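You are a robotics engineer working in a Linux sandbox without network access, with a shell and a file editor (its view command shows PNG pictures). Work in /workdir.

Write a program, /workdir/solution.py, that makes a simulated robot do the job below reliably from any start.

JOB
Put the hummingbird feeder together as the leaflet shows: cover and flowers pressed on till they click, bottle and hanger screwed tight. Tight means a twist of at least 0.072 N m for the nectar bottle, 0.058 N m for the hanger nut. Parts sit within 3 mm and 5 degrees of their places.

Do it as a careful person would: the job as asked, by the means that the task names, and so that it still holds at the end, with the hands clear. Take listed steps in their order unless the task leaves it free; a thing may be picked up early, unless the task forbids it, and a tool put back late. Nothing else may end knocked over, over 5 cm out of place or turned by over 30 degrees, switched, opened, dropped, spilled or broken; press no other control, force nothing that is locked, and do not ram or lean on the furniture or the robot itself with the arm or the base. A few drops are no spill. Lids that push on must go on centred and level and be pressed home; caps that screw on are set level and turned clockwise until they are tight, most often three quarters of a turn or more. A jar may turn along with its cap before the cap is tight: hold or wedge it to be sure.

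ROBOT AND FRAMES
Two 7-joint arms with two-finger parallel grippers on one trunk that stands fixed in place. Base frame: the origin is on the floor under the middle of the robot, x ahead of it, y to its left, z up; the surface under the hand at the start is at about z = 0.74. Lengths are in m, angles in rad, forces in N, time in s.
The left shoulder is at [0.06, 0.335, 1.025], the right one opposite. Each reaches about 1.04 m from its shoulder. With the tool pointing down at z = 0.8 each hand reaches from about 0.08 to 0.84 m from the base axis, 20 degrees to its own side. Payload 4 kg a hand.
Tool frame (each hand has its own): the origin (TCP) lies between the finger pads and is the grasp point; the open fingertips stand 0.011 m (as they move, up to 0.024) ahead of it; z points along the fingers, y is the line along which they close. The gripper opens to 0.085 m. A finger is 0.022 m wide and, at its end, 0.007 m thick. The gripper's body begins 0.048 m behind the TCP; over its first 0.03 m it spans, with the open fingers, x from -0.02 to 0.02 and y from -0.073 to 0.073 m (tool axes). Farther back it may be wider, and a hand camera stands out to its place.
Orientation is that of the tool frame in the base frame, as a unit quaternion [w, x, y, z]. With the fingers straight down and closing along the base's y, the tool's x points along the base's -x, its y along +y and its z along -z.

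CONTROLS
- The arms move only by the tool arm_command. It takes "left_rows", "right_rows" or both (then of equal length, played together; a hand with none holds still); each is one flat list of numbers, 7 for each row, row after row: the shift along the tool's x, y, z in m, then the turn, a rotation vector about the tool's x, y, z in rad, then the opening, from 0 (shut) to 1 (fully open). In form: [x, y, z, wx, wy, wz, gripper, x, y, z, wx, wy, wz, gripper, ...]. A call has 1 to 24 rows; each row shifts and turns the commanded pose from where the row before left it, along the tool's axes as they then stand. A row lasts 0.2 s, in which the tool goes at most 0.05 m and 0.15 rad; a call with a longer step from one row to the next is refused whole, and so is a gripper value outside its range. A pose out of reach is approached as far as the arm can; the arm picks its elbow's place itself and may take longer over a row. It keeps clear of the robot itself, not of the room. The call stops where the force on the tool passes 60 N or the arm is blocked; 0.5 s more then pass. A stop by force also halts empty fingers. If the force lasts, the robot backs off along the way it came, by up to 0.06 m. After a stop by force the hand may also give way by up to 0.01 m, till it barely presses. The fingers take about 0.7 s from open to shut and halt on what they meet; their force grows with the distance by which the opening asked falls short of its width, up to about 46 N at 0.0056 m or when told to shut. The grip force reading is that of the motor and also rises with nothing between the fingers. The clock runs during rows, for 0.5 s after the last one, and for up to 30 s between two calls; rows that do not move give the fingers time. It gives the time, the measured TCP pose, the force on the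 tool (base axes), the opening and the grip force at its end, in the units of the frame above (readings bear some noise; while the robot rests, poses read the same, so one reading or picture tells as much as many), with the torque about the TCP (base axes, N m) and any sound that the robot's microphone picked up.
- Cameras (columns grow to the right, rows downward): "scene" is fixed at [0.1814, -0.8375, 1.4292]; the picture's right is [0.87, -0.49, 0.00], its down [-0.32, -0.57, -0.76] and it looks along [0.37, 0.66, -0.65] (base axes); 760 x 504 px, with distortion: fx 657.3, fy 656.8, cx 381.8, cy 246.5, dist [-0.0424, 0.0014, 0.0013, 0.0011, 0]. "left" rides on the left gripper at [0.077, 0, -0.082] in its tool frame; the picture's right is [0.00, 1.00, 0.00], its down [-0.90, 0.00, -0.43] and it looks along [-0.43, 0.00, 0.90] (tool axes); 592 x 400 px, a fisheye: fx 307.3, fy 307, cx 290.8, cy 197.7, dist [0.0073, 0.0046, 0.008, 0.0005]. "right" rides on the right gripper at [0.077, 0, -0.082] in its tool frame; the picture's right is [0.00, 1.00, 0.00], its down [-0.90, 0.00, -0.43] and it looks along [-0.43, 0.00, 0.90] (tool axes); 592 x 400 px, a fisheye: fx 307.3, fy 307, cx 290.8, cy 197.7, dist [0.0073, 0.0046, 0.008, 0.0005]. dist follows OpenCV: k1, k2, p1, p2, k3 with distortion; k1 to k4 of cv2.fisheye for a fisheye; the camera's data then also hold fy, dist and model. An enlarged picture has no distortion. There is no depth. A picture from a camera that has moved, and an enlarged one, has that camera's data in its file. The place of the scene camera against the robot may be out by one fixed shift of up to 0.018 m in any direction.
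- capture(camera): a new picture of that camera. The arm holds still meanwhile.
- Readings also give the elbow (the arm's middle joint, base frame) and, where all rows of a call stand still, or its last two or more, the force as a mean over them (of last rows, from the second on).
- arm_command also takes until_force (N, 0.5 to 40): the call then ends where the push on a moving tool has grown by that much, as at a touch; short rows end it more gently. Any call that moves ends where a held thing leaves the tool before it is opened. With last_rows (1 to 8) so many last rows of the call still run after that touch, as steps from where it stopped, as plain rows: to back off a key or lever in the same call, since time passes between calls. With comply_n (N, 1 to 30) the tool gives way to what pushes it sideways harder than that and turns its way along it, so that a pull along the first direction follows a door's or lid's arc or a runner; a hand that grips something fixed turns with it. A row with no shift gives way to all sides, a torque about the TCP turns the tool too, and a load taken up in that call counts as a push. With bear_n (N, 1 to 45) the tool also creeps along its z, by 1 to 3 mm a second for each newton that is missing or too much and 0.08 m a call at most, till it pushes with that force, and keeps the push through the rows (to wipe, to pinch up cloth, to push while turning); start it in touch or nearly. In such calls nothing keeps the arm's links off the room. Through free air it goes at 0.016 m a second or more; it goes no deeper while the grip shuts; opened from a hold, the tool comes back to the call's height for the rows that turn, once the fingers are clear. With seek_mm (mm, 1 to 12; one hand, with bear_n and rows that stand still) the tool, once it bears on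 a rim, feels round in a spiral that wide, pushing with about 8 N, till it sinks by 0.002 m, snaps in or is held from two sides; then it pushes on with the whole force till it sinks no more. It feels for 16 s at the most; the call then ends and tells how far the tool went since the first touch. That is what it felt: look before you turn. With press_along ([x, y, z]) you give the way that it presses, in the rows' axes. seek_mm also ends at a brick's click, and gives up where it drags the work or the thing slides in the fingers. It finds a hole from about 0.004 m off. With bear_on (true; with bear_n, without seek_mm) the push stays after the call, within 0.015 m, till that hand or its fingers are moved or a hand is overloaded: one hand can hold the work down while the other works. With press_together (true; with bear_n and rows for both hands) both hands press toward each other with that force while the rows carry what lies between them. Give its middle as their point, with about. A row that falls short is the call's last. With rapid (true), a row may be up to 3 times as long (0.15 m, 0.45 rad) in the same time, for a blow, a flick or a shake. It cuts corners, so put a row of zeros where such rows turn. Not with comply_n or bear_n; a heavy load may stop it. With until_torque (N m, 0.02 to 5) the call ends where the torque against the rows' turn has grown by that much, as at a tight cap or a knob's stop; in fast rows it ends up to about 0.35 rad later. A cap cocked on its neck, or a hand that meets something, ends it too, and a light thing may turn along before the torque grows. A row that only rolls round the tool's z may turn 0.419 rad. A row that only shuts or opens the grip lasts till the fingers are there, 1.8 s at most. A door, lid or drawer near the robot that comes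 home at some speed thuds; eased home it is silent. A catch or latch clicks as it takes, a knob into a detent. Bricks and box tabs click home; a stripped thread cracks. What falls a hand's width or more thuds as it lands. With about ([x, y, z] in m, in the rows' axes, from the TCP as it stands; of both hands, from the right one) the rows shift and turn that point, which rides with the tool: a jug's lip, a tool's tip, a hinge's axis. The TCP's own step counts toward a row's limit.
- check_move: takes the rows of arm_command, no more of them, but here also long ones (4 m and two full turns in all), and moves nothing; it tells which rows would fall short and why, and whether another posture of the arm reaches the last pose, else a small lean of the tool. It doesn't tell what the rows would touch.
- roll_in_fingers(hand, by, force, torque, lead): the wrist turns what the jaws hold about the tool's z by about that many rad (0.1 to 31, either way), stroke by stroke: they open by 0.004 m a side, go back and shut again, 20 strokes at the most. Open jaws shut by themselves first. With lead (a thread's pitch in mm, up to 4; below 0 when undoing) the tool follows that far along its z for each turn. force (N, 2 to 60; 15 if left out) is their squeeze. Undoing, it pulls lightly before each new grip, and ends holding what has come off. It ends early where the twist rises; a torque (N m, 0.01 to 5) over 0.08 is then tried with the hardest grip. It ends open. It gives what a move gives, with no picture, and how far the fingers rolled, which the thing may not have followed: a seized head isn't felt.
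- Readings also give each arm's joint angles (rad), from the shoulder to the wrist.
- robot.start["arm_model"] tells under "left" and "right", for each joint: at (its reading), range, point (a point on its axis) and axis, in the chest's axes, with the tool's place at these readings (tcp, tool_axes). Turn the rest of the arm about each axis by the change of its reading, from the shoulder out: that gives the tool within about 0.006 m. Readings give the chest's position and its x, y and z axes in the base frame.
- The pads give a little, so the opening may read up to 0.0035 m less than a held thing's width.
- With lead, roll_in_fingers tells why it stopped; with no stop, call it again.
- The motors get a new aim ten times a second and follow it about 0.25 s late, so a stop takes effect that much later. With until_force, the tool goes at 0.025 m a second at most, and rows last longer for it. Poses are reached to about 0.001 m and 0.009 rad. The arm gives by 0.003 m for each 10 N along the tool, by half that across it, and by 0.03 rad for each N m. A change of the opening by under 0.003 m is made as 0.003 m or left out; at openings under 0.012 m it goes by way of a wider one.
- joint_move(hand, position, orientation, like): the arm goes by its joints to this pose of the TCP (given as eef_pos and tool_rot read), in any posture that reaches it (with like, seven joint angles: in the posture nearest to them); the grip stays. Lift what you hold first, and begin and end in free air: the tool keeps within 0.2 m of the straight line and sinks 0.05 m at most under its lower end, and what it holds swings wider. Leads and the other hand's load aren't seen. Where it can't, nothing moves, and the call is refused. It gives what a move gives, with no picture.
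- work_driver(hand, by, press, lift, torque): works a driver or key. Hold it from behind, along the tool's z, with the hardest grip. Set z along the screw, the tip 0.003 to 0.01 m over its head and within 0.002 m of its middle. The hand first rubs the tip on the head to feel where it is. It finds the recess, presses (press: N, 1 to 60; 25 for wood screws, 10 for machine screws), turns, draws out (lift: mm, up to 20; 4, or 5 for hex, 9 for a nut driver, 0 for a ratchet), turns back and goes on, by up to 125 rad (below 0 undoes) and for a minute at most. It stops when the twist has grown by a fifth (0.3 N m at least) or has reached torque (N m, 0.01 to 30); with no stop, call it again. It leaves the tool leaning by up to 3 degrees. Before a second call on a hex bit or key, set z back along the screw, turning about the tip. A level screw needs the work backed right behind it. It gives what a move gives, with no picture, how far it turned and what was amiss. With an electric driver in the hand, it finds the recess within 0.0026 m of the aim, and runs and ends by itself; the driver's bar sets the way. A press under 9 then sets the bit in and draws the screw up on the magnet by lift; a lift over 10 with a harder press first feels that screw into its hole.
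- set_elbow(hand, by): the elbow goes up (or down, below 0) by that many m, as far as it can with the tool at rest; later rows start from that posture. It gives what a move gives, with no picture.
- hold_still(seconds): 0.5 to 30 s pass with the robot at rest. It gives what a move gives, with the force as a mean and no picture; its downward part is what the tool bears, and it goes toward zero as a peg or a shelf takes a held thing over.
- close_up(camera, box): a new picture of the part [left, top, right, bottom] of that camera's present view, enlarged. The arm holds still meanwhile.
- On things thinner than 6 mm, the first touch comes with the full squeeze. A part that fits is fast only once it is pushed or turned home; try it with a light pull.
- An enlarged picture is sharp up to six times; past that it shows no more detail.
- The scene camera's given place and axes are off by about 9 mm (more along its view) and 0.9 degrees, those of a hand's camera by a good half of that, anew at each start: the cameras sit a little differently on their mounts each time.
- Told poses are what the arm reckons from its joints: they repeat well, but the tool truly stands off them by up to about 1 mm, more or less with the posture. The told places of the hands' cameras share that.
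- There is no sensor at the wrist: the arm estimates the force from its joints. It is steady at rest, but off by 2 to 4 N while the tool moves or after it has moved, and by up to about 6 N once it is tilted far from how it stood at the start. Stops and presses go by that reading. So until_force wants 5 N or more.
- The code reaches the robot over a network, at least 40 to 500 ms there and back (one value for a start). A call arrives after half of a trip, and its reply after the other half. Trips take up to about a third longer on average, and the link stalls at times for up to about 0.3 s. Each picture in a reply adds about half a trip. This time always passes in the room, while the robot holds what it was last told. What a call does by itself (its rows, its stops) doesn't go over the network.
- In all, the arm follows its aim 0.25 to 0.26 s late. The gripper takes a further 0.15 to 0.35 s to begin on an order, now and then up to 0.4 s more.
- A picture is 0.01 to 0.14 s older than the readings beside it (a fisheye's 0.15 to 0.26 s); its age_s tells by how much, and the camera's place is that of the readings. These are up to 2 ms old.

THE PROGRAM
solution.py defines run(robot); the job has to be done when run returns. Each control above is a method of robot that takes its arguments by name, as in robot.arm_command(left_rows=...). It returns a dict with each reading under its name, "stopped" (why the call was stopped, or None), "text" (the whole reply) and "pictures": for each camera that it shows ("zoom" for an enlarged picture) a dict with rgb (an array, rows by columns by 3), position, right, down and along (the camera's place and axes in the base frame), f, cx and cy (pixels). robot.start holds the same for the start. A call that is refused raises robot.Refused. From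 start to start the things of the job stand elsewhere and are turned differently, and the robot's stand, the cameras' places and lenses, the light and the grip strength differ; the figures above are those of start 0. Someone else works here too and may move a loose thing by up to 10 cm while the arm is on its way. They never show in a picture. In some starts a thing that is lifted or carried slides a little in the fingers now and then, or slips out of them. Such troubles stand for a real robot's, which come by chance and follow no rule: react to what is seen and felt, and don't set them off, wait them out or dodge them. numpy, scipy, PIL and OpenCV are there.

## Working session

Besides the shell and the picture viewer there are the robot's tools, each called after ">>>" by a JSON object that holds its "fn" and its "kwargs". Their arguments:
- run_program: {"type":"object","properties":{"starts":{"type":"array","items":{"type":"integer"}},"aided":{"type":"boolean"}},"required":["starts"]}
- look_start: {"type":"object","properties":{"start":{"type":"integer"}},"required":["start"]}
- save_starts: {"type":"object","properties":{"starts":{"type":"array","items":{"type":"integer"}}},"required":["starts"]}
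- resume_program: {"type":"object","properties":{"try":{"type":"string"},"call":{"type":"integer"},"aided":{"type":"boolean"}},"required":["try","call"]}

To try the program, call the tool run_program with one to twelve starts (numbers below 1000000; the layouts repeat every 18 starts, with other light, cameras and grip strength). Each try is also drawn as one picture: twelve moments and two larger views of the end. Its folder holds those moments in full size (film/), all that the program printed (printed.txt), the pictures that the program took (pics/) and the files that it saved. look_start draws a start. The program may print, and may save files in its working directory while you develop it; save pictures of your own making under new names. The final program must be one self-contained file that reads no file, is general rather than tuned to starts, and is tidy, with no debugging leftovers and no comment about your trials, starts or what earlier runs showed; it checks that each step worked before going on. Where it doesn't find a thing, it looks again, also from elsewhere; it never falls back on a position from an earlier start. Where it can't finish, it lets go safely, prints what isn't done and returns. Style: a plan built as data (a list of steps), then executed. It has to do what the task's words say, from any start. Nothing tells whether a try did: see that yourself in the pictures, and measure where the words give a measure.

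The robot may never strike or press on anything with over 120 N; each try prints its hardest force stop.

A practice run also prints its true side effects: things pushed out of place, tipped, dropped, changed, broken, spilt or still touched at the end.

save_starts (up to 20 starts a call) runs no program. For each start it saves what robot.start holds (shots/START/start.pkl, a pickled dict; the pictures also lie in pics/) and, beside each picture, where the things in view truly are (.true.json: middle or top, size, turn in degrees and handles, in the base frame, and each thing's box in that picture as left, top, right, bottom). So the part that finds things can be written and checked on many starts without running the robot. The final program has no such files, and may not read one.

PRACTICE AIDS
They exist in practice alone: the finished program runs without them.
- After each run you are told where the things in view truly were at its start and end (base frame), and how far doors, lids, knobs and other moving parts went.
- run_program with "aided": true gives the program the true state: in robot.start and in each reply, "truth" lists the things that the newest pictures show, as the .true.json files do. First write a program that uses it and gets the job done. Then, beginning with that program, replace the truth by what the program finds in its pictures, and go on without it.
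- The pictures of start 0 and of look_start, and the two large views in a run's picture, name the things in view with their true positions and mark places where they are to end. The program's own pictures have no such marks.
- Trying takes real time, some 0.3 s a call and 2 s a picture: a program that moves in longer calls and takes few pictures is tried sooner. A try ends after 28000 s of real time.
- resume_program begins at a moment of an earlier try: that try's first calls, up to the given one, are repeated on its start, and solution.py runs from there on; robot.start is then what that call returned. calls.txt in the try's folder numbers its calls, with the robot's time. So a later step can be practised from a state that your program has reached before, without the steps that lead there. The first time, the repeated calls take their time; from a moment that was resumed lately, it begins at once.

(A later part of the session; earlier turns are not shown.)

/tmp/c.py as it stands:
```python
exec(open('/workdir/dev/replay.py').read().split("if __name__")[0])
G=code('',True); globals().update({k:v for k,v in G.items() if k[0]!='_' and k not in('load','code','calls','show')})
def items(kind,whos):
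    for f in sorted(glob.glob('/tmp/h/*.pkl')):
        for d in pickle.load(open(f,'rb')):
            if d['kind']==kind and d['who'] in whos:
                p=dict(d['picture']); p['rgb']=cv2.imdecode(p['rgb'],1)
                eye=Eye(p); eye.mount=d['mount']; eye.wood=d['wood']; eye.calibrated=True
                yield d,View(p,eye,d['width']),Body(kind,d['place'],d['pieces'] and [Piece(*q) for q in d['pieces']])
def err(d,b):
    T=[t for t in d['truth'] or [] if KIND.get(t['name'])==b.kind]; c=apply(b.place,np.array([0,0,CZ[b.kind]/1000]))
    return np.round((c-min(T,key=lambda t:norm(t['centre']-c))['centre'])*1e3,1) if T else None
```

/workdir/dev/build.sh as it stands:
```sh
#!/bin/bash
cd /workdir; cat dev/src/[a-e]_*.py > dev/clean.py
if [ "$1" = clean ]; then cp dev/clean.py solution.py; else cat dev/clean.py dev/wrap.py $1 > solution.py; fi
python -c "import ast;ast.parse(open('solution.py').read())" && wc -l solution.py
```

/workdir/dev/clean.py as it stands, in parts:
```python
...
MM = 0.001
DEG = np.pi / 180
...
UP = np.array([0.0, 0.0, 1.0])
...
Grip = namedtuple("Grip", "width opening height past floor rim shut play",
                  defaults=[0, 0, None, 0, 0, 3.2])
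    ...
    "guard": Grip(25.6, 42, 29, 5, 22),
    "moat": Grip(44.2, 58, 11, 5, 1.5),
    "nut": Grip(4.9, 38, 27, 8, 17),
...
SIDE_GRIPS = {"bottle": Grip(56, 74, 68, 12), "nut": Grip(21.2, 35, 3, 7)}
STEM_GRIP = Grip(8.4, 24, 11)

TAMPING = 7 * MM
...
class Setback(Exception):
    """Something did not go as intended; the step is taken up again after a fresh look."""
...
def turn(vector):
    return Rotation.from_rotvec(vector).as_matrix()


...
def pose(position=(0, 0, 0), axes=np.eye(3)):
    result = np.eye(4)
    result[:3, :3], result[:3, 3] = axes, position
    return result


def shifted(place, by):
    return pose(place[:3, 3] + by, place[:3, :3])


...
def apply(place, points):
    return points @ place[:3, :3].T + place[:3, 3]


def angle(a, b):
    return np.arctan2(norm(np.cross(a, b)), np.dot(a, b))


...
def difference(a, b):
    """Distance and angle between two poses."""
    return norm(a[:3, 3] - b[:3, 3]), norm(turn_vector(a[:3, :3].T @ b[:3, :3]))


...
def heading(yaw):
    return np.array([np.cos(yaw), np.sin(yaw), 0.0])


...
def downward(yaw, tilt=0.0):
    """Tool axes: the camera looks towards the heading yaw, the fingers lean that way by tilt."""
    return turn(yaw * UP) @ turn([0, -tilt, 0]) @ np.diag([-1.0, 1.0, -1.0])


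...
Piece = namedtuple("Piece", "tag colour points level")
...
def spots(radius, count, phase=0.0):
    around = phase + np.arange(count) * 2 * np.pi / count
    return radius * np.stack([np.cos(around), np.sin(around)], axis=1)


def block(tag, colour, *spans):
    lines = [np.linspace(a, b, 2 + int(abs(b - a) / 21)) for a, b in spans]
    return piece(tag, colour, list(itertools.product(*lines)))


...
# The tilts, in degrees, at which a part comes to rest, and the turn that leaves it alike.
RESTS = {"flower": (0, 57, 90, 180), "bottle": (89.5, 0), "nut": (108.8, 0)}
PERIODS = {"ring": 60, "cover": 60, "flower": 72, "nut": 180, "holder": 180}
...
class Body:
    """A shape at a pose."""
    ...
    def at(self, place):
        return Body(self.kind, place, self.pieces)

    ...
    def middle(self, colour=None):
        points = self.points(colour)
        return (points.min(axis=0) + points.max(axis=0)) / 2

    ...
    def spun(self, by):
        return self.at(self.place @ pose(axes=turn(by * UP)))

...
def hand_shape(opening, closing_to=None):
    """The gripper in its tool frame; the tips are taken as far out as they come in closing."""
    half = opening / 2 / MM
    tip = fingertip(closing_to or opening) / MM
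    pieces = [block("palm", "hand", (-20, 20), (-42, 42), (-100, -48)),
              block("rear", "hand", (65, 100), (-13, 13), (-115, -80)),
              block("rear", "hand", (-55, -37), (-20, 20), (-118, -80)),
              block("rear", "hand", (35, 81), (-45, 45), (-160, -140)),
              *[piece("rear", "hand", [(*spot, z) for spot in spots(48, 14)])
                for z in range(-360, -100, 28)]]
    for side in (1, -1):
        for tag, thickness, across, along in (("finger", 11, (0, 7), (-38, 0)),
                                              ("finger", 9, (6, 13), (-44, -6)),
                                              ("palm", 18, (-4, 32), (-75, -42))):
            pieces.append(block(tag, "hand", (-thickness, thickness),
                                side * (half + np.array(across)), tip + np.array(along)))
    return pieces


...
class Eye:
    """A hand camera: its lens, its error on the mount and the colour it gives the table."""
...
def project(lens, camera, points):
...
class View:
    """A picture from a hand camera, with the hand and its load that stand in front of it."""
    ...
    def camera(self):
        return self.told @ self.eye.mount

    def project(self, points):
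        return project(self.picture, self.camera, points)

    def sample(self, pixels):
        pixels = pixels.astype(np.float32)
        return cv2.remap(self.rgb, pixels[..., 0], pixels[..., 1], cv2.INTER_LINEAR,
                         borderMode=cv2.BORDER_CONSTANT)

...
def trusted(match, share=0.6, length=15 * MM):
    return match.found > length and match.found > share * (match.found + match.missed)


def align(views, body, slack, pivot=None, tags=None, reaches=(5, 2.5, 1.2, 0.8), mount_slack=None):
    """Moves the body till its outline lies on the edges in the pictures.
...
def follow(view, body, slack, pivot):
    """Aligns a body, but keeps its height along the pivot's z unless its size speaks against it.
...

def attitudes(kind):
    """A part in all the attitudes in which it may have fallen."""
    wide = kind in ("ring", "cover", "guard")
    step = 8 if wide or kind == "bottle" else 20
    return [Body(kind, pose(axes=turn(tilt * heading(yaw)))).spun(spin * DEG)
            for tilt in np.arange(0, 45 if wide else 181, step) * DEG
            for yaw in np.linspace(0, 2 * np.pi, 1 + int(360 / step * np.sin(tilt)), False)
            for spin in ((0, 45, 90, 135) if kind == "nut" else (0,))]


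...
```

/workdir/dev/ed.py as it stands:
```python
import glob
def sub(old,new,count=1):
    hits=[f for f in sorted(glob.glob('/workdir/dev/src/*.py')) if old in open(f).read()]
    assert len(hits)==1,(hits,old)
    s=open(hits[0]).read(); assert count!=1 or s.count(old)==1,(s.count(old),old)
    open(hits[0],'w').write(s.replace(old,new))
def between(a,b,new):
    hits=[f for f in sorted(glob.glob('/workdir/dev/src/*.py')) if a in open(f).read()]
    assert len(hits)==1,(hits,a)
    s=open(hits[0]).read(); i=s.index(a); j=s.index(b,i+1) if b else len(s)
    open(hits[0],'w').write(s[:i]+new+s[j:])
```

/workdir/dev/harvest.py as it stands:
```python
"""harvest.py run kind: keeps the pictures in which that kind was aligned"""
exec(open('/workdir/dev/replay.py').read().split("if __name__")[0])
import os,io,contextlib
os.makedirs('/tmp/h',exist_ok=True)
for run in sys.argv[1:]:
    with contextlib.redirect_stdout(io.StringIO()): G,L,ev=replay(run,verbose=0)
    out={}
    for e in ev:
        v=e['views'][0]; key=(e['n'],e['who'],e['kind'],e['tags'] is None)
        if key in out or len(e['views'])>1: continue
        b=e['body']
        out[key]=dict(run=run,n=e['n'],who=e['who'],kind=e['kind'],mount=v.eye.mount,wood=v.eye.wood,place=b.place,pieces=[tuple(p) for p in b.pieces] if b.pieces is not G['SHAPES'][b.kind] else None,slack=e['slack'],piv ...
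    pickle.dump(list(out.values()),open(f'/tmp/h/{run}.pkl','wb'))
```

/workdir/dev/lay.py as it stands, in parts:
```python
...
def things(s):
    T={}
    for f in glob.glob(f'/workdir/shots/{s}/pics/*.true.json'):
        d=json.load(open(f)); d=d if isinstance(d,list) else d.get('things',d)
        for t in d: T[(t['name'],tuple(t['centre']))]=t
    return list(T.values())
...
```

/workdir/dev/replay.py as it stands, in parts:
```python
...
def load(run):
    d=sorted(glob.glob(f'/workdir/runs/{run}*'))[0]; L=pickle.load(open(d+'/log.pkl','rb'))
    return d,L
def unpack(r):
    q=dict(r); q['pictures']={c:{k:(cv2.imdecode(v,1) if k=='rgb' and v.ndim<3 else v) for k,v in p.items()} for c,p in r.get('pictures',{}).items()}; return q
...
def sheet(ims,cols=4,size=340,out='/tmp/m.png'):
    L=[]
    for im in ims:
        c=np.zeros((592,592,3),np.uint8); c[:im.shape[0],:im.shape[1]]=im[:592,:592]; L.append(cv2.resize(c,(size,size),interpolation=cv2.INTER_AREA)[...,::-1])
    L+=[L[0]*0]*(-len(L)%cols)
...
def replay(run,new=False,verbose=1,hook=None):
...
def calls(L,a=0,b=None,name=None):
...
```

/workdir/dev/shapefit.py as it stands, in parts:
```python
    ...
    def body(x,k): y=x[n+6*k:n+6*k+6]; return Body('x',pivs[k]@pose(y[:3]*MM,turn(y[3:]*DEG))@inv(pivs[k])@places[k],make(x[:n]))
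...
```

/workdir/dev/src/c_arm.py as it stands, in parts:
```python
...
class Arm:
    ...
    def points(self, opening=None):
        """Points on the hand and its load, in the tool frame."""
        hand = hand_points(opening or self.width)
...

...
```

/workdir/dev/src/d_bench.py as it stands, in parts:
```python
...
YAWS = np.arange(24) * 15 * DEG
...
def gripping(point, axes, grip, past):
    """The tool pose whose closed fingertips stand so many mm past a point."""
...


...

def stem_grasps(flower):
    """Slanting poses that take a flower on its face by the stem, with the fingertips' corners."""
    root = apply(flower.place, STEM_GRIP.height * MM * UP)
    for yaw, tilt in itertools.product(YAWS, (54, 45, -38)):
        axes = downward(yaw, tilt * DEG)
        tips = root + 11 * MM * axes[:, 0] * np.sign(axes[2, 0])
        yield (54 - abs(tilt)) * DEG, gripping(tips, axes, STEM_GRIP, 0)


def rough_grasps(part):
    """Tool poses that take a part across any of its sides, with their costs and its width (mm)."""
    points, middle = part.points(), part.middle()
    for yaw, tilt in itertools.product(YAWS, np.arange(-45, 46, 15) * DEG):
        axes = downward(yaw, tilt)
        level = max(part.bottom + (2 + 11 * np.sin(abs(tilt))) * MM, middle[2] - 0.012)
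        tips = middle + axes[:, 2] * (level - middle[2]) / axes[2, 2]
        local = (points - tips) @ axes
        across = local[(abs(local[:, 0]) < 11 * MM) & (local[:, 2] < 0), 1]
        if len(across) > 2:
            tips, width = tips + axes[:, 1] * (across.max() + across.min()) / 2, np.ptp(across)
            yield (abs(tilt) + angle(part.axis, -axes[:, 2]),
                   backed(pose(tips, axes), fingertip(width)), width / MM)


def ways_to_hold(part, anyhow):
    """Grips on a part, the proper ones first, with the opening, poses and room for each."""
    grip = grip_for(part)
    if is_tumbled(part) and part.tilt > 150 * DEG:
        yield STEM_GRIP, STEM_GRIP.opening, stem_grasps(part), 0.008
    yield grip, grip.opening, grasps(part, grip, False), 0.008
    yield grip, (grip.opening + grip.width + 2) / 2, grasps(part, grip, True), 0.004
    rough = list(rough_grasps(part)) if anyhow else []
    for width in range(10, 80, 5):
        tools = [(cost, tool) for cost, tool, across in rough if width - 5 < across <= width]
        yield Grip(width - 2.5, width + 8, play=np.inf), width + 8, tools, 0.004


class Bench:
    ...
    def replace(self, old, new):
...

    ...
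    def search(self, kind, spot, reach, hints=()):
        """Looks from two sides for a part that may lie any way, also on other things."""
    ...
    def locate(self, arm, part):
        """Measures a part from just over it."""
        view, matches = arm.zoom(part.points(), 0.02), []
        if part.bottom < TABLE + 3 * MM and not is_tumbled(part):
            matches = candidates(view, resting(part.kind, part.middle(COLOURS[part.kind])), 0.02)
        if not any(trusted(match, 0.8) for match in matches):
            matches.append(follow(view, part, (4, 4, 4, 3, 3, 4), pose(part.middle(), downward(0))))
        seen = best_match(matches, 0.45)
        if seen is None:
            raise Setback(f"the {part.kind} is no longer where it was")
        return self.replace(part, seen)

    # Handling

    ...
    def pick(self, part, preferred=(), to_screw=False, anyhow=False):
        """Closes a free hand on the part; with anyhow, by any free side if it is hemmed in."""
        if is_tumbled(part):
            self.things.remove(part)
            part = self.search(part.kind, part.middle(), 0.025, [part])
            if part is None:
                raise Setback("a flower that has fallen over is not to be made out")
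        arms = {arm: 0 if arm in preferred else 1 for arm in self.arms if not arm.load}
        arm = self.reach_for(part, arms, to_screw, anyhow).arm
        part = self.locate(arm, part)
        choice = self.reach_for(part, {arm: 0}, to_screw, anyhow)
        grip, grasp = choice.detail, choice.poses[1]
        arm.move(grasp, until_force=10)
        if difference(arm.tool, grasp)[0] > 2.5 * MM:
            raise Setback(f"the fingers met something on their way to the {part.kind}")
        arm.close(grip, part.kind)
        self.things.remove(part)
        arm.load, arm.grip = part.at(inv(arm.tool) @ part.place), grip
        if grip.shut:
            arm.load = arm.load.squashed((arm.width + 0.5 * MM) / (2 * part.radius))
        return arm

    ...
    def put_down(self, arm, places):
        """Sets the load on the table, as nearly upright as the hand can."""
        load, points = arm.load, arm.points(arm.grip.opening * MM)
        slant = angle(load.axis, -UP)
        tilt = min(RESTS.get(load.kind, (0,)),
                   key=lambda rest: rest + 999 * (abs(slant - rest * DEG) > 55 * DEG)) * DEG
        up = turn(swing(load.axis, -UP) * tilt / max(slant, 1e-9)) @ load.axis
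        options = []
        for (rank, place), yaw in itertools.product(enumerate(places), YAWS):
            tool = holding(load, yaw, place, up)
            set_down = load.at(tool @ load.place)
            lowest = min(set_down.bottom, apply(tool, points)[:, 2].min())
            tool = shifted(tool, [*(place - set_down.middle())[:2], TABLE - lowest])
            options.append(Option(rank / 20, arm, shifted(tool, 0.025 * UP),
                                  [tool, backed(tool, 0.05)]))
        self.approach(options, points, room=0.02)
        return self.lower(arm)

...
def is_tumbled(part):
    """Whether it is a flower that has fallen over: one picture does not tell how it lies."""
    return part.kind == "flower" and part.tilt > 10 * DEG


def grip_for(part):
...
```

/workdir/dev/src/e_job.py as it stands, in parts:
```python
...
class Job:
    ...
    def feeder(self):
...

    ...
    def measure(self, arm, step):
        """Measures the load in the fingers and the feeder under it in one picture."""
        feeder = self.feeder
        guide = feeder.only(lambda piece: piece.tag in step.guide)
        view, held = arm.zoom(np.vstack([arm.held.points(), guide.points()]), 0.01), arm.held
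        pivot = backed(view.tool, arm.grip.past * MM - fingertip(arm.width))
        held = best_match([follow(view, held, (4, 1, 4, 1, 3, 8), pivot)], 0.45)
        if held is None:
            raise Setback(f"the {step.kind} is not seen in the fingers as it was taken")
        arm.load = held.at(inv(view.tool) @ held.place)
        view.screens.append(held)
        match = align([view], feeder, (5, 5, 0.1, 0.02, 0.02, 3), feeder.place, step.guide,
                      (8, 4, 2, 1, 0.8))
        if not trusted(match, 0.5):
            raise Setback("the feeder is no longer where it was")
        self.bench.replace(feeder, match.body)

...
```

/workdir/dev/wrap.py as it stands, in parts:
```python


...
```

View /tmp/m.png

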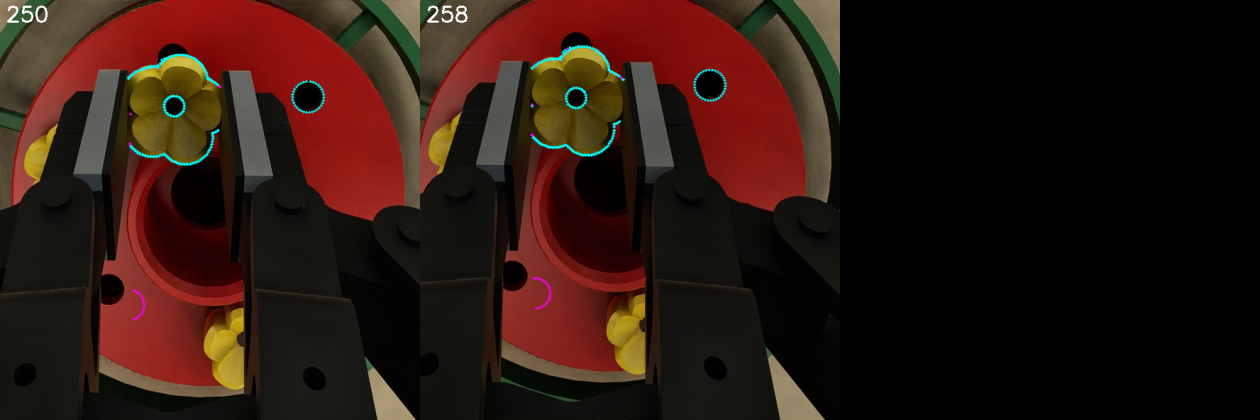

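```bash
cd /workdir; cat > /tmp/two.py <<'E'
exec(open('/tmp/c.py').read())
import collections
rng=np.random.default_rng(0); res=collections.defaultdict(list)
part=int(sys.argv[1])
for f in sorted(glob.glob('/tmp/h/03[456]*.pkl'))[part::4]:
    D=pickle.load(open(f,'rb'))
    for d in D:
        if d['who']!='measure' or not d['tags'] or 'basin' in d['tags']: continue
        h=[e for e in D if e['n']==d['n'] and e['who']=='measure' and not e['tags']][0]
        p=dict(d['picture']); p['rgb']=cv2.imdecode(p['rgb'],1)
        eye=Eye(p); eye.mount=d['mount']; eye.wood=d['wood']; eye.calibrated=True
        v=View(p,eye,d['width']); b=Body(d['kind'],d['place'],[Piece(*q) for q in d['pieces']])
        hb=Body(h['kind'],h['place'],h['pieces'] and [Piece(*q) for q in h['pieces']]); v.screens.append(follow(v,hb,h['slack'],h['pivot']).body)
        one=lambda b:align([v],b,(5,5,0.1,0.02,0.02,3),b.place,d['tags'],(8,4,2,1,0.8))
        def two(b):
            b=align([v],b,(5,5,0.1,0.02,0.02,5),b.place,d['tags']+('cover',),(9,5,2.5)).body
            return align([v],b,(2,2,0.1,0.02,0.02,2),b.place,d['tags'],(4,2,1,0.8))
        ref=one(b)
        if not trusted(ref,0.5): continue
        dist=lambda m:(norm(m.body.position-ref.body.position)+(0.045*difference(m.body.place,ref.body.place)[1] if 'hole' in d['tags'] else 0))*1e3
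        r=[dist(two(b))]
        q=ref.body.at(shifted(ref.body.place,0.004*heading(rng.uniform(0,7)))).spun(rng.choice([-7,7])*DEG)
        r+=[dist(one(q)),dist(two(q))]
        res[h['kind']].append(r)
for k,v in res.items(): v=np.array(v); print(k,len(v),'median',np.median(v,0).round(2),'max',v.max(0).round(1),'bad',(v>1.2).sum(0))
E
(timeout 560 python /tmp/two.py 0 > /tmp/a.txt & timeout 560 python /tmp/two.py 1 > /tmp/b.txt; wait); cat /tmp/a.txt /tmp/b.txt
```

```text
flower 24 median [0.03 0.08 0.08] max [ 0.  14.4  4.7] bad [0 6 1]
seal 4 median [0.02 6.41 1.38] max [0.  7.  2.3] bad [0 4 2]
bottle 4 median [0.01 6.17 0.94] max [0.  7.9 1.3] bad [0 4 2]
guard 4 median [0.01 0.03 0.03] max [0. 0. 0.] bad [0 0 0]
moat 4 median [0.   0.03 0.04] max [0.  0.1 0. ] bad [0 0 0]
nut 4 median [0.   0.02 0.02] max [0. 0. 0.] bad [0 0 0]
flower 18 median [0.04 0.09 0.1 ] max [ 0.1 12.1  0.1] bad [0 5 0]
seal 3 median [0.03 5.89 2.46] max [0.  6.1 2.5] bad [0 3 3]
bottle 3 median [0.01 6.31 0.7 ] max [0.  7.4 1. ] bad [0 3 0]
guard 3 median [0.03 0.06 0.09] max [0.  0.1 0.1] bad [0 0 0]
moat 5 median [0.01 0.14 0.13] max [0.1 0.2 0.2] bad [0 0 0]
nut 3 median [0.   0.02 0.02] max [0. 0. 0.] bad [0 0 0]
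```

```bash
cd /workdir; sed -i "s/d\['tags'\]+('cover',),(9,5,2.5)/d['tags']+('cover','flower'),(9,6,4,2.5)/; s/(5,5,0.1,0.02,0.02,5),b.place/(5,5,0.1,0.02,0.02,8),b.place/" /tmp/two.py; (timeout 560 python /tmp/two.py 0 > /tmp/a.txt & timeout 560 python /tmp/two.py 1 > /tmp/b.txt; wait); cat /tmp/a.txt /tmp/b.txt
```

```text
flower 24 median [0.03 0.08 0.08] max [ 0.  14.4  0.1] bad [0 6 0]
seal 4 median [0.02 6.41 0.06] max [0.  7.  0.1] bad [0 4 0]
bottle 4 median [0.01 6.17 0.01] max [0.  7.9 0. ] bad [0 4 0]
guard 4 median [0.04 0.03 0.04] max [0.1 0.  0.1] bad [0 0 0]
moat 4 median [0.   0.03 0.03] max [0.  0.1 0.1] bad [0 0 0]
nut 4 median [0.   0.02 0.02] max [0. 0. 0.] bad [0 0 0]
flower 18 median [0.03 0.09 0.09] max [ 0.1 12.1  0.1] bad [0 5 0]
seal 3 median [0.02 5.89 0.07] max [0.  6.1 0.1] bad [0 3 0]
bottle 3 median [0.01 6.31 0.02] max [0.  7.4 0. ] bad [0 3 0]
guard 3 median [0.04 0.06 0.05] max [0.2 0.1 0.2] bad [0 0 0]
moat 5 median [0.01 0.14 0.12] max [0.  0.2 0.2] bad [0 0 0]
nut 3 median [0.01 0.02 0.02] max [0. 0. 0.] bad [0 0 0]
```

```bash
cd /workdir; python - <<'E'
exec(open('/workdir/dev/replay.py').read().split("if __name__")[0])
d,L=load('045_start304')
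ns=[i for i,(n,k,r) in enumerate(L) if i>400 and n=='close_up' and any(t['name']=='ant moat' for t in r.get('truth') or [])]; print(ns)
calls(L,408,417); calls(L,520,532); calls(L,630,645);calls(L,684,691)
pick=[ns[0]]+[n for n in ns if n>500][:3]+[n for n in ns if n>620][:3]+ns[-1:]
sheet([list(unpack(L[n][2])['pictures'].values())[0]['rgb'] for n in pick],4,330); print(pick)
E
```

```text
[404, 410, 426, 435, 436, 441, 442, 447, 454, 467, 480, 502, 506, 512, 516, 520, 537, 546, 547, 552, 553, 558, 565, 578, 591, 613, 617, 623, 627, 631]
408  l 10  604.3 346.0 829.9 F -1 -1 2 w 58.4  
410 close_up l 
412  l 2  603.9 345.9 826.5 F -1 2 2 w 58.4  
413  l 2 until_f=10 603.7 345.6 766.6 F 0 1 4 w 58.4  
414  l 1  603.7 345.5 766.8 F 0 1 4 w 42.4  
416  l 13  563.2 199.1 866.6 F -1 -1 2 w 0.0  the held thing left the tool; the commanded pose is now the 
520 close_up l 
522  l 5  571.6 321.2 823.4 F 1 -1 3 w 28.4  
523  l 2 until_f=10 556.4 294.9 770.8 F 1 0 0 w 28.4  
524  l 1  556.5 294.8 771.3 F 1 2 3 w 20.0  
525  r 1  380.8 -460.4 1060.7 F 0 -1 2 w 84.8  
526  l 2 until_f=5 556.6 294.5 771.3 F 1 2 1 w 20.0 touch 
527  l 1  556.6 294.5 771.3 F 1 1 0 w 28.4  
528  l 2  569.7 316.9 815.4 F -1 0 0 w 28.4  
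530  l 24  388.8 454.5 1048.2 F 1 0 1 w 28.4  
531  l 1  380.3 460.0 1059.7 F -1 -2 1 w 28.4  
631 close_up l 
633  l 2  568.1 315.7 835.1 F 0 -2 1 w 28.0  
634  l 2 until_f=10 568.6 314.3 774.1 F 0 1 1 w 28.0  
635  l 1  568.5 314.7 774.0 F 0 2 0 w 20.0  
637  l 24  563.1 293.9 808.3 F -3 -1 3 w 20.0  
638  l 3  561.9 291.3 812.4 F -2 0 2 w 20.0  
639  l 18 until_f=5 561.6 291.6 804.5 F -1 0 3 w 20.0 touch 
640  l 1  561.9 292.1 805.2 F -3 0 5 w 28.4  
641  l 2  526.2 257.1 805.4 F -1 2 5 w 28.4  
643  l 14  569.7 298.4 881.4 F 1 0 0 w 58.4  
684  l 2 until_f=10 554.0 286.9 768.0 F 0 1 2 w 58.4  
685  l 1  554.2 288.1 768.4 F -1 2 1 w 43.6  
687  l 12  539.9 55.9 952.6 F -1 -3 2 w 22.8  the held thing left the tool; the commanded pose is now the thud
688  r 1  380.2 -459.4 1061.1 F 0 -2 0 w 84.8  
689  l 1  539.9 55.9 952.6 F -1 -2 2 w 12.0  
[404, 502, 506, 512, 623, 627, 631, 631]
```

View /tmp/m.png

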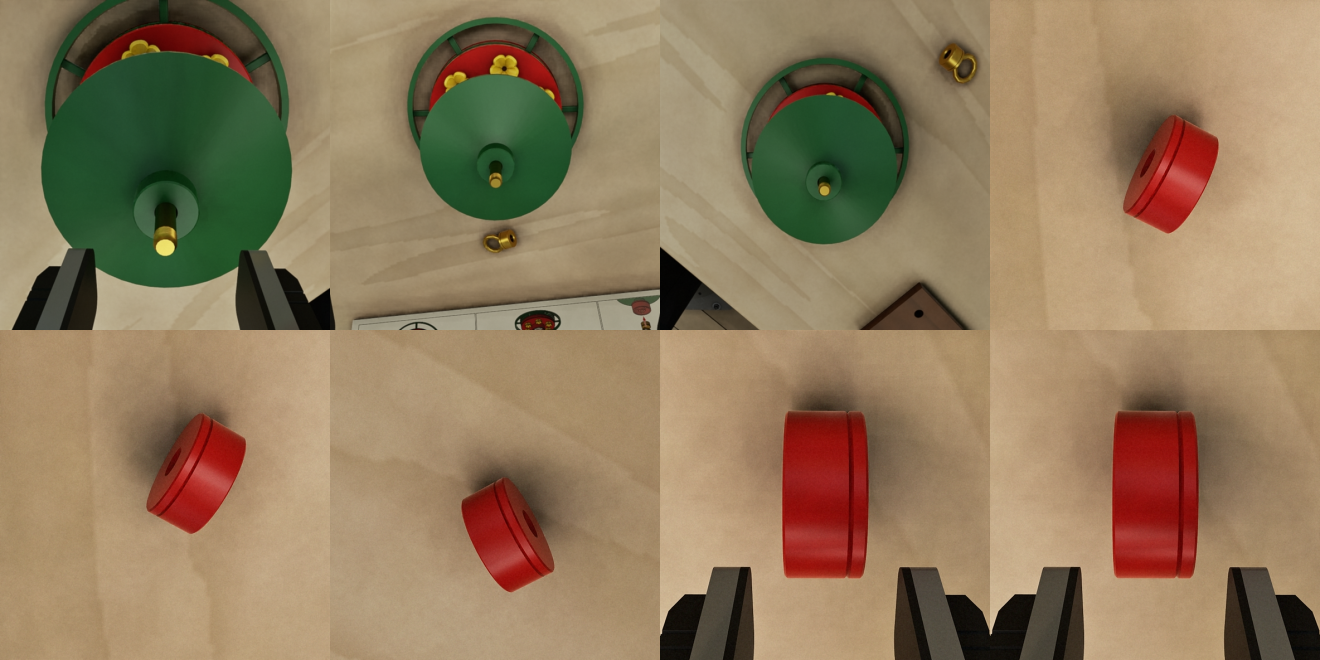

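```bash
cd /workdir; (python dev/harvest.py 045_start304 > /tmp/a.txt 2>&1 &) ; python - <<'E'
exec(open('dev/ed.py').read())
sub('''        match = align([view], feeder, (5, 5, 0.1, 0.02, 0.02, 3), feeder.place, step.guide,
                      (8, 4, 2, 1, 0.8))
''','''        rough = align([view], feeder, (5, 5, 0.1, 0.02, 0.02, 8), feeder.place,
                      (*step.guide, "cover", "flower"), (9, 6, 4, 2.5)).body
        match = align([view], rough, (2, 2, 0.1, 0.02, 0.02, 2), rough.place, step.guide,
                      (4, 2, 1, 0.8))
''')
sub('STEM_GRIP = Grip(8.4, 24, 11)\n','CORNER_GRIPS = {"flower": Grip(8.4, 24, 11), "moat": Grip(44.2, 58, 17.5)}\n')
sub('"moat": Grip(44.2, 58, 11, 5, 1.5),','"moat": Grip(44.2, 58, 11, 8, 1.5),')
between('def stem_grasps(flower):','def rough_grasps','''def corner_grasps(part, grip):
    """Slanting tool poses that take a part on its face with the fingertips' lower corners."""
    corner = apply(part.place, grip.height * MM * UP)
    for yaw, tilt in itertools.product(YAWS, (-54, -45, 45, 38)):
        axes = downward(yaw, tilt * DEG)
        tips = corner + 11 * MM * axes[:, 0] * np.sign(axes[2, 0])
        yield (54 + tilt) * DEG / 3, gripping(tips, axes, grip, 0)


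''')
sub('''    grip = grip_for(part)
    if is_tumbled(part) and part.tilt > 150 * DEG:
        yield STEM_GRIP, STEM_GRIP.opening, stem_grasps(part), 0.008
''','''    if is_tumbled(part) and part.tilt > 150 * DEG:
        grip = CORNER_GRIPS[part.kind]
        yield grip, grip.opening, corner_grasps(part, grip), 0.008
    grip = grip_for(part)
''')
sub('''    """Whether it is a flower that has fallen over: one picture does not tell how it lies."""
    return part.kind == "flower" and part.tilt > 10 * DEG''','''    """Whether it is a small part that has fallen over: one picture does not tell how it lies."""
    return part.kind in CORNER_GRIPS and part.tilt > 10 * DEG''')
sub('''            self.things.remove(part)
            part = self.search(part.kind, part.middle(), 0.025, [part])
            if part is None:
                raise Setback("a flower that has fallen over is not to be made out")
''','''            self.things.remove(part)
            part = self.search(part.kind, part.middle(), 0.025, [part])
            if part is None:
                raise Setback("a part that has fallen over is not to be made out")
''')
sub('RESTS = {"flower": (0, 57, 90, 180), "bottle": (89.5, 0), "nut": (108.8, 0)}','RESTS = {"flower": (0, 57, 90, 180), "bottle": (89.5, 0), "moat": (0, 90), "nut": (108.8, 0)}')
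sub('''        tilt = min(RESTS.get(load.kind, (0,)),
                   key=lambda rest: rest + 999 * (abs(slant - rest * DEG) > 55 * DEG)) * DEG
''','''        rests = np.array(RESTS.get(load.kind, (0,))) * DEG
        tilt = min(rests[abs(slant - rests) < 55 * DEG], default=slant)
''')
sub('block("rear", "hand", (65, 100), (-13, 13), (-115, -80))','block("rear", "hand", (65, 104), (-13, 13), (-115, -76))')
sub('''def attitudes(kind):''','''def right_way_round(view, moat):
    """The moat, turned over if need be: at its open end the rim stands out from the inside."""
    facing = np.cos(angle(moat.axis, view.camera[:3, 3] - moat.middle()))
    height = moat.pieces[0].points[:, 2].max()
    rings = np.array([[(*spot, height * (facing > 0)) for spot in spots(radius * MM, 24)]
                      for radius in (20, 15)])
    rim, inside = np.log(view.sample(view.project(apply(moat.place, rings)))[..., 0] + 8)
    if abs(facing) < 0.3 or (np.median(abs(rim - inside)) > 0.1) == (facing > 0):
        return moat
    return moat.at(moat.place @ pose(height * UP, turn([np.pi, 0, 0])))


def attitudes(kind):''')
sub('''        return self.replace(part, seen)

    # Handling''','''        return self.replace(part, right_way_round(view, seen) if part.kind == "moat" else seen)

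    # Handling''')
E
dev/build.sh; sleep 330; ls -la /tmp/h/045*; cat /tmp/a.txt
```

```text
1957 solution.py
-rw-r--r-- 1 agent agent 31909952 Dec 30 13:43 /tmp/h/045_start304.pkl
```

```bash
cd /workdir; ls; ls dev dev/src; wc -l dev/src/*; cat dev/build.sh; cat dev/src/a_head.py
```

```text
dev
pics
runs
shots
solution.py
start0
dev:
base0.py
build.sh
cal0.py
clean.py
ed.py
h3.py
harvest.py
harvest2.py
hough.py
hough2.py
inject.py
lay.py
mont.py
off.py
replay.py
scat.py
shapefit.py
showlog.py
src
state.py
strokes.py
v0.py
wrap.py

dev/src:
a_head.py
b_vision.py
c_arm.py
d_bench.py
e_job.py
  364 dev/src/a_head.py
  466 dev/src/b_vision.py
  281 dev/src/c_arm.py
  477 dev/src/d_bench.py
  345 dev/src/e_job.py
 1933 total
#!/bin/bash
cd /workdir; cat dev/src/[a-e]_*.py > dev/clean.py
if [ "$1" = clean ]; then cp dev/clean.py solution.py; else cat dev/clean.py dev/wrap.py $1 > solution.py; fi
python -c "import ast;ast.parse(open('solution.py').read())" && wc -l solution.py
"""Puts the hummingbird feeder together, in the order of its leaflet.

The hand cameras find the parts by laying outlines of their known shapes over the pictures.
Each part is measured again in the fingers, next to its seat, before it goes in, and each
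step is checked by depth, sound, torque and a last picture before the next one begins.
"""
import itertools
from collections import Counter, namedtuple
from contextlib import suppress

import cv2
import numpy as np
from numpy.linalg import inv, norm
from scipy.ndimage import gaussian_filter1d, maximum_filter1d
from scipy.spatial.transform import Rotation

MM = 0.001
DEG = np.pi / 180
TABLE = 0.74
UP = np.array([0.0, 0.0, 1.0])

# One step of the job. The part is aimed by the "guide" features of the feeder, which it sees
# from "aside" mm beside its seat. The heights are those of its foot, in mm over the table:
# "clear" on the rim of what it goes onto, "entered" once it is past that, "seat" at home.
# "twist" is the torque that counts as tight.
Step = namedtuple("Step", "action kind guide aside clear entered seat twist", defaults=[None] * 6)

PLAN = [
    Step("site", "basin"),
    Step("make_room", "basin"),
    Step("rest", "ring", ("basin",), 0, 28, 11, 6),
    Step("snap", "cover", ("basin", "perch"), 80, 28, 25, 21),
    *[Step("snap", "flower", ("hole", "dot"), 5, 31.2, 27, 21)] * 6,
    Step("tamp", "seal", ("dot",), 20, 52.5, 60, 32),
    Step("screw", "bottle", ("dot",), 45, 52.5, 51.3, 40, 0.072),
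    Step("rest", "guard", ("tip",), 72, 204, 147, 142),
    Step("rest", "moat", ("tip",), 38, 204, 181, 176),
    Step("screw", "nut", ("tip",), 20, 204, 203, 195.5, 0.058),
]

# How a part is held, in mm: its width in the jaws, their opening on the way in, the height
# on its axis that the pads cross, how far the tips go past that, the height they must stay
# over, the radius of the wall if it is pinched by its rim, the opening asked to hold it, and
# by how much the width felt may differ.
Grip = namedtuple("Grip", "width opening height past floor rim shut play",
                  defaults=[0, 0, None, 0, 0, 3.2])

TOP_GRIPS = {
    "basin": Grip(3.2, 20, 22, 8, 8, rim=58.6),
    "ring": Grip(5.4, 16, 9, 4.5, 1, rim=84.9),
    "cover": Grip(49.2, 63, 22, 9, 11.5),
    "flower": Grip(24, 35, 18.5, 5.5, 12.5),
    "seal": Grip(29, 48, 4, 3.6, 0.2, shut=29),
    "bottle": Grip(24.4, 40, 117, 3.5, 113),
    "guard": Grip(25.6, 42, 29, 5, 22),
    "moat": Grip(44.2, 58, 11, 8, 1.5),
    "nut": Grip(4.9, 38, 27, 8, 17),
}
SIDE_GRIPS = {"bottle": Grip(56, 74, 68, 12), "nut": Grip(21.2, 35, 3, 7)}
CORNER_GRIPS = {"flower": Grip(8.4, 24, 11), "moat": Grip(44.2, 58, 17.5)}

TAMPING = 7 * MM
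SITE_RADIUS = 0.115
ATTEMPTS = 8


class Setback(Exception):
    """Something did not go as intended; the step is taken up again after a fresh look."""


class NoWay(Setback):
    """No pose for the task is both free and within reach. No load has been moved."""


# ------------------------------------------------------------------------------- geometry

def turn(vector):
    return Rotation.from_rotvec(vector).as_matrix()


def turn_vector(axes):
    return Rotation.from_matrix(axes).as_rotvec()


def pose(position=(0, 0, 0), axes=np.eye(3)):
    result = np.eye(4)
    result[:3, :3], result[:3, 3] = axes, position
    return result


def shifted(place, by):
    return pose(place[:3, 3] + by, place[:3, :3])


def backed(tool, distance):
    return shifted(tool, -distance * tool[:3, 2])


def turned_about(point, vector):
    axes = turn(vector)
    return pose(point - axes @ point, axes)


def apply(place, points):
    return points @ place[:3, :3].T + place[:3, 3]


def angle(a, b):
    return np.arctan2(norm(np.cross(a, b)), np.dot(a, b))


def swing(a, b):
    """The shortest turn that takes direction a to direction b."""
    axis = np.cross(a, b)
    return axis / max(norm(axis), 1e-12) * angle(a, b)


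def difference(a, b):
    """Distance and angle between two poses."""
    return norm(a[:3, 3] - b[:3, 3]), norm(turn_vector(a[:3, :3].T @ b[:3, :3]))


def between(a, b, share):
    return pose(a[:3, 3] + share * (b - a)[:3, 3],
                a[:3, :3] @ turn(share * turn_vector(a[:3, :3].T @ b[:3, :3])))


def wrap(value):
    return (value + np.pi) % (2 * np.pi) - np.pi


def ramp(value, low, high):
    return max(0.0, (value - low) / (high - low))


def heading(yaw):
    return np.array([np.cos(yaw), np.sin(yaw), 0.0])


def ahead_of(tool):
    """The level direction in which the hand's camera looks."""
    return turn(swing(tool[:3, 2], -UP)) @ -tool[:3, 0]


def downward(yaw, tilt=0.0):
    """Tool axes: the camera looks towards the heading yaw, the fingers lean that way by tilt."""
    return turn(yaw * UP) @ turn([0, -tilt, 0]) @ np.diag([-1.0, 1.0, -1.0])


# --------------------------------------------------------------------------------- shapes
# A shape is a list of convex pieces, given in mm round the part's own upright axis.

Piece = namedtuple("Piece", "tag colour points level")


def piece(tag, colour, points, level=None):
    points = np.array(points, float) * MM
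    return Piece(tag, colour, points, points[:, 2].mean() if level is None else level * MM)


def spots(radius, count, phase=0.0):
    around = phase + np.arange(count) * 2 * np.pi / count
    return radius * np.stack([np.cos(around), np.sin(around)], axis=1)


def block(tag, colour, *spans):
    lines = [np.linspace(a, b, 2 + int(abs(b - a) / 21)) for a, b in spans]
    return piece(tag, colour, list(itertools.product(*lines)))


def round_piece(tag, colour, profile, centre=(0, 0), level=None):
    """A turned piece with the profile [(radius, height), ...]."""
    corners = int(np.clip(12 + max(r for r, _ in profile), 16, 72))
    return piece(tag, colour, [(*(centre + spot), z) for r, z in profile
                               for spot in spots(r, corners)], level)


def hoop(tag, colour, radii, heights, count=36):
    return [piece(tag, colour, [(r * np.cos(a), r * np.sin(a), z) for r in radii for z in heights
                                for a in (k + np.array([0, 0.5, 1])) * 2 * np.pi / count])
            for k in range(count)]


def petal(way):
    rings = ((5.3, 6.75, 12.6), (6.9, 6.5, 21.5), (6.9, 5.7, 22.2))
    return piece("flower", "yellow", [(*(out * way + spot), z) for out, radius, z in rings
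                                      for spot in spots(radius, 18)])


def spoke(yaw):
    corners = np.array(list(itertools.product((64, 83), (-2.5, 2.5), (4, 9))))
    return piece("spoke", "green", corners @ turn(yaw * UP).T)


def eyelet_side(index):
    return piece("nut", "yellow", [
        ((11.1 + out) * np.cos(a), across, 26 + (11.1 + out) * np.sin(a))
        for a in (index * 30 * DEG, (index + 1) * 30 * DEG) for out, across in spots(2.46, 8)])


SHAPES = {
    "basin": [round_piece("basin", "red", [(66.1, 0), (66.1, 6)]),
              round_piece("basin", "red", [(60.2, 6), (60.2, 15.3)], level=7),
              round_piece("basin", "red", [(60.2, 15.3), (60.2, 26.8), (59.2, 28)])],
    "ring": [*hoop("perch", "green", (82.7, 87.5), (4.8, 14.1)),
             *hoop("collar", "green", (61.4, 65.3), (0, 8.7)),
             *[spoke((30 + 60 * k) * DEG) for k in range(6)]],
    "cover": [round_piece("cover", "red", [(64, 0), (64, 9.2), (63, 10.2)]),
              *[round_piece("hole", "dark", [(5.1, 10.2)], centre) for centre in spots(45, 6)],
              round_piece("cover", "red", [(24.6, 10.2), (24.6, 31.5)])],
    "flower": [round_piece("flower", "yellow", [(3.6, 0), (4.3, 4), (4.4, 13)], level=11),
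               *[petal(way) for way in spots(1, 5, 18 * DEG)],
               round_piece("dot", "dark", [(2.53, 16.4)], level=22),
               round_piece("bore", "dark", [(1.6, 0)])],
    "seal": hoop("seal", "white", (12, 19), (8,), 16),
    "bottle": [round_piece("glass", "glass", [(15.8, 0), (15.8, 16)]),
               round_piece("glass", "glass", [(15.8, 16), (24.7, 34)]),
               *[round_piece("glass", "glass", [(24.7, z), (24.7, z + 17)])
                 for z in range(34, 100, 17)],
               round_piece("cap", "red", [(28.75, 100.2), (28.75, 109), (19.8, 111.8)]),
               round_piece("cap", "red", [(12, 111.8), (12, 120)]),
               *[round_piece("rod", "yellow", [(3.9, z), (3.9, z + 4.25)])
                 for z in np.arange(120, 154, 4.25)],
               round_piece("tip", "yellow", [(3.9, 154), (3.9, 161), (2.8, 164)])],
    "guard": [round_piece("guard", "green", [(55.9, 0), (55.9, 4.1), (12.8, 22)]),
              round_piece("guard", "green", [(12.8, 22), (12.8, 34)], level=33)],
    "moat": [round_piece("moat", "red", [(22.1, 0), (22.1, 19.6)], level=19.6)],
    "nut": [round_piece("nut", "yellow", [(10.6, 0), (10.6, 11.5), (6, 14)]),
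            *[eyelet_side(k) for k in range(12)]],
    "holder": [block("holder", "brown", (x, x + 12.5), (y, y + 12.5), (0, 18))
               for x in np.arange(-50, 50, 12.5) for y in np.arange(-75, 75, 12.5)],
    "leaflet": [piece("leaflet", "white", [(x, y, z) for x in (back, back + 20)
                                           for y in (side, side + 20)
                                           for z in (0, min(270, 1.9 * x))])
                for back in range(0, 200, 20) for side in range(-220, 220, 20)],
}

# The leaflet leans back along x from its foot. Its drawings lie so many mm to the left of its
# middle and up its face.
LEAFLET_LEAN = 62 * DEG
DRAWINGS = {"red": [(150, 220), (-50, 225), (-150, 215), (150, 122), (50, 117), (-50, 117),
                    (-150, 144), (150, 25), (25, 32), (-128, 50)],
            "green": [(25, 68), (-50, 157), (-150, 112), (-110, 50), (-146, 50)]}

# The tilts, in degrees, at which a part comes to rest, and the turn that leaves it alike.
RESTS = {"flower": (0, 57, 90, 180), "bottle": (89.5, 0), "moat": (0, 90), "nut": (108.8, 0)}
PERIODS = {"ring": 60, "cover": 60, "flower": 72, "nut": 180, "holder": 180}
COLOURS = {"basin": "red", "cover": "red", "moat": "red", "bottle": "red", "ring": "green",
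           "guard": "green", "holder": "brown", "flower": "yellow", "nut": "yellow",
           "seal": "white"}

# Clear or mirroring pieces, whose outline shows only from the side.
FAINT = ("glass", "rod")


class Body:
    """A shape at a pose."""

    def __init__(self, kind, place, pieces=None):
        self.kind, self.place = kind, place
        self.pieces = SHAPES[kind] if pieces is None else pieces

    def at(self, place):
        return Body(self.kind, place, self.pieces)

    @property
    def position(self):
        return self.place[:3, 3]

    @property
    def axis(self):
        return self.place[:3, 2]

    @property
    def tilt(self):
        return angle(self.axis, UP)

    @property
    def radius(self):
        return max(norm(part.points[:, :2], axis=1).max() for part in self.pieces)

    @property
    def size(self):
        return norm(self.points() - self.middle(), axis=1).max()

    @property
    def bottom(self):
        return min(self.points()[:, 2].min(), self.position[2])

    def points(self, colour=None):
        return apply(self.place, np.vstack([p.points for p in self.pieces
                                            if colour in (None, p.colour)]))

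    def middle(self, colour=None):
        points = self.points(colour)
        return (points.min(axis=0) + points.max(axis=0)) / 2

    def columns(self):
        """Upright cylinders round the pieces, as rows of x, y, radius and top."""
        rows = []
        for part in self.pieces:
            points = apply(self.place, part.points)
            centre = points[:, :2].mean(axis=0)
            wall = 3.5 * MM if part.colour == "glass" else 0
            rows.append([*centre, norm(points[:, :2] - centre, axis=1).max() + wall,
                         points[:, 2].max() + wall])
        return np.array(rows)

    def spun(self, by):
        return self.at(self.place @ pose(axes=turn(by * UP)))

    def centred(self, point):
        return self.at(shifted(self.place, point - self.middle()))

    def squashed(self, share):
        """This body, given in a tool's frame, pressed together by the fingers."""
        squash = self.place[:3, :3].T @ np.diag([1, share, 1]) @ self.place[:3, :3]
        return Body(self.kind, self.place,
                    [part._replace(points=part.points @ squash) for part in self.pieces])

    def only(self, keep):
        return Body(self.kind, self.place, list(filter(keep, self.pieces)))

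    def centres(self, tag):
        return [p.points[:, :2].mean(axis=0) for p in self.pieces if p.tag == tag]

    def joined(self, other, tag=None):
        """This body with another one fixed to it. A hole that the other one fills is left out."""
        local = inv(self.place) @ other.place
        own = [p for p in self.pieces
               if p.tag != "hole" or norm((p.points.mean(axis=0) - local[:3, 3])[:2]) > 5 * MM]
        return Body(self.kind, self.place, own + [
            Piece(tag or p.tag, p.colour, apply(local, p.points), p.level + local[2, 3])
            for p in other.pieces if p.tag != "spoke"])


def fingertip(opening):
    """How far the fingertips stand ahead of the TCP."""
    return np.sqrt(0.0571 ** 2 - (opening / 2 - 0.0049) ** 2) - 0.0326


def hand_shape(opening, closing_to=None):
    """The gripper in its tool frame; the tips are taken as far out as they come in closing."""
    half = opening / 2 / MM
    tip = fingertip(closing_to or opening) / MM
    pieces = [block("palm", "hand", (-20, 20), (-42, 42), (-100, -48)),
              block("rear", "hand", (65, 104), (-13, 13), (-115, -76)),
              block("rear", "hand", (-55, -37), (-20, 20), (-118, -80)),
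              block("rear", "hand", (35, 81), (-45, 45), (-160, -140)),
              *[piece("rear", "hand", [(*spot, z) for spot in spots(48, 14)])
                for z in range(-360, -100, 28)]]
    for side in (1, -1):
        for tag, thickness, across, along in (("finger", 11, (0, 7), (-38, 0)),
                                              ("finger", 9, (6, 13), (-44, -6)),
                                              ("palm", 18, (-4, 32), (-75, -42))):
            pieces.append(block(tag, "hand", (-thickness, thickness),
                                side * (half + np.array(across)), tip + np.array(along)))
    return pieces


def hand_points(opening, closing_to=None):
    return np.vstack([part.points for part in hand_shape(opening, closing_to)])
```

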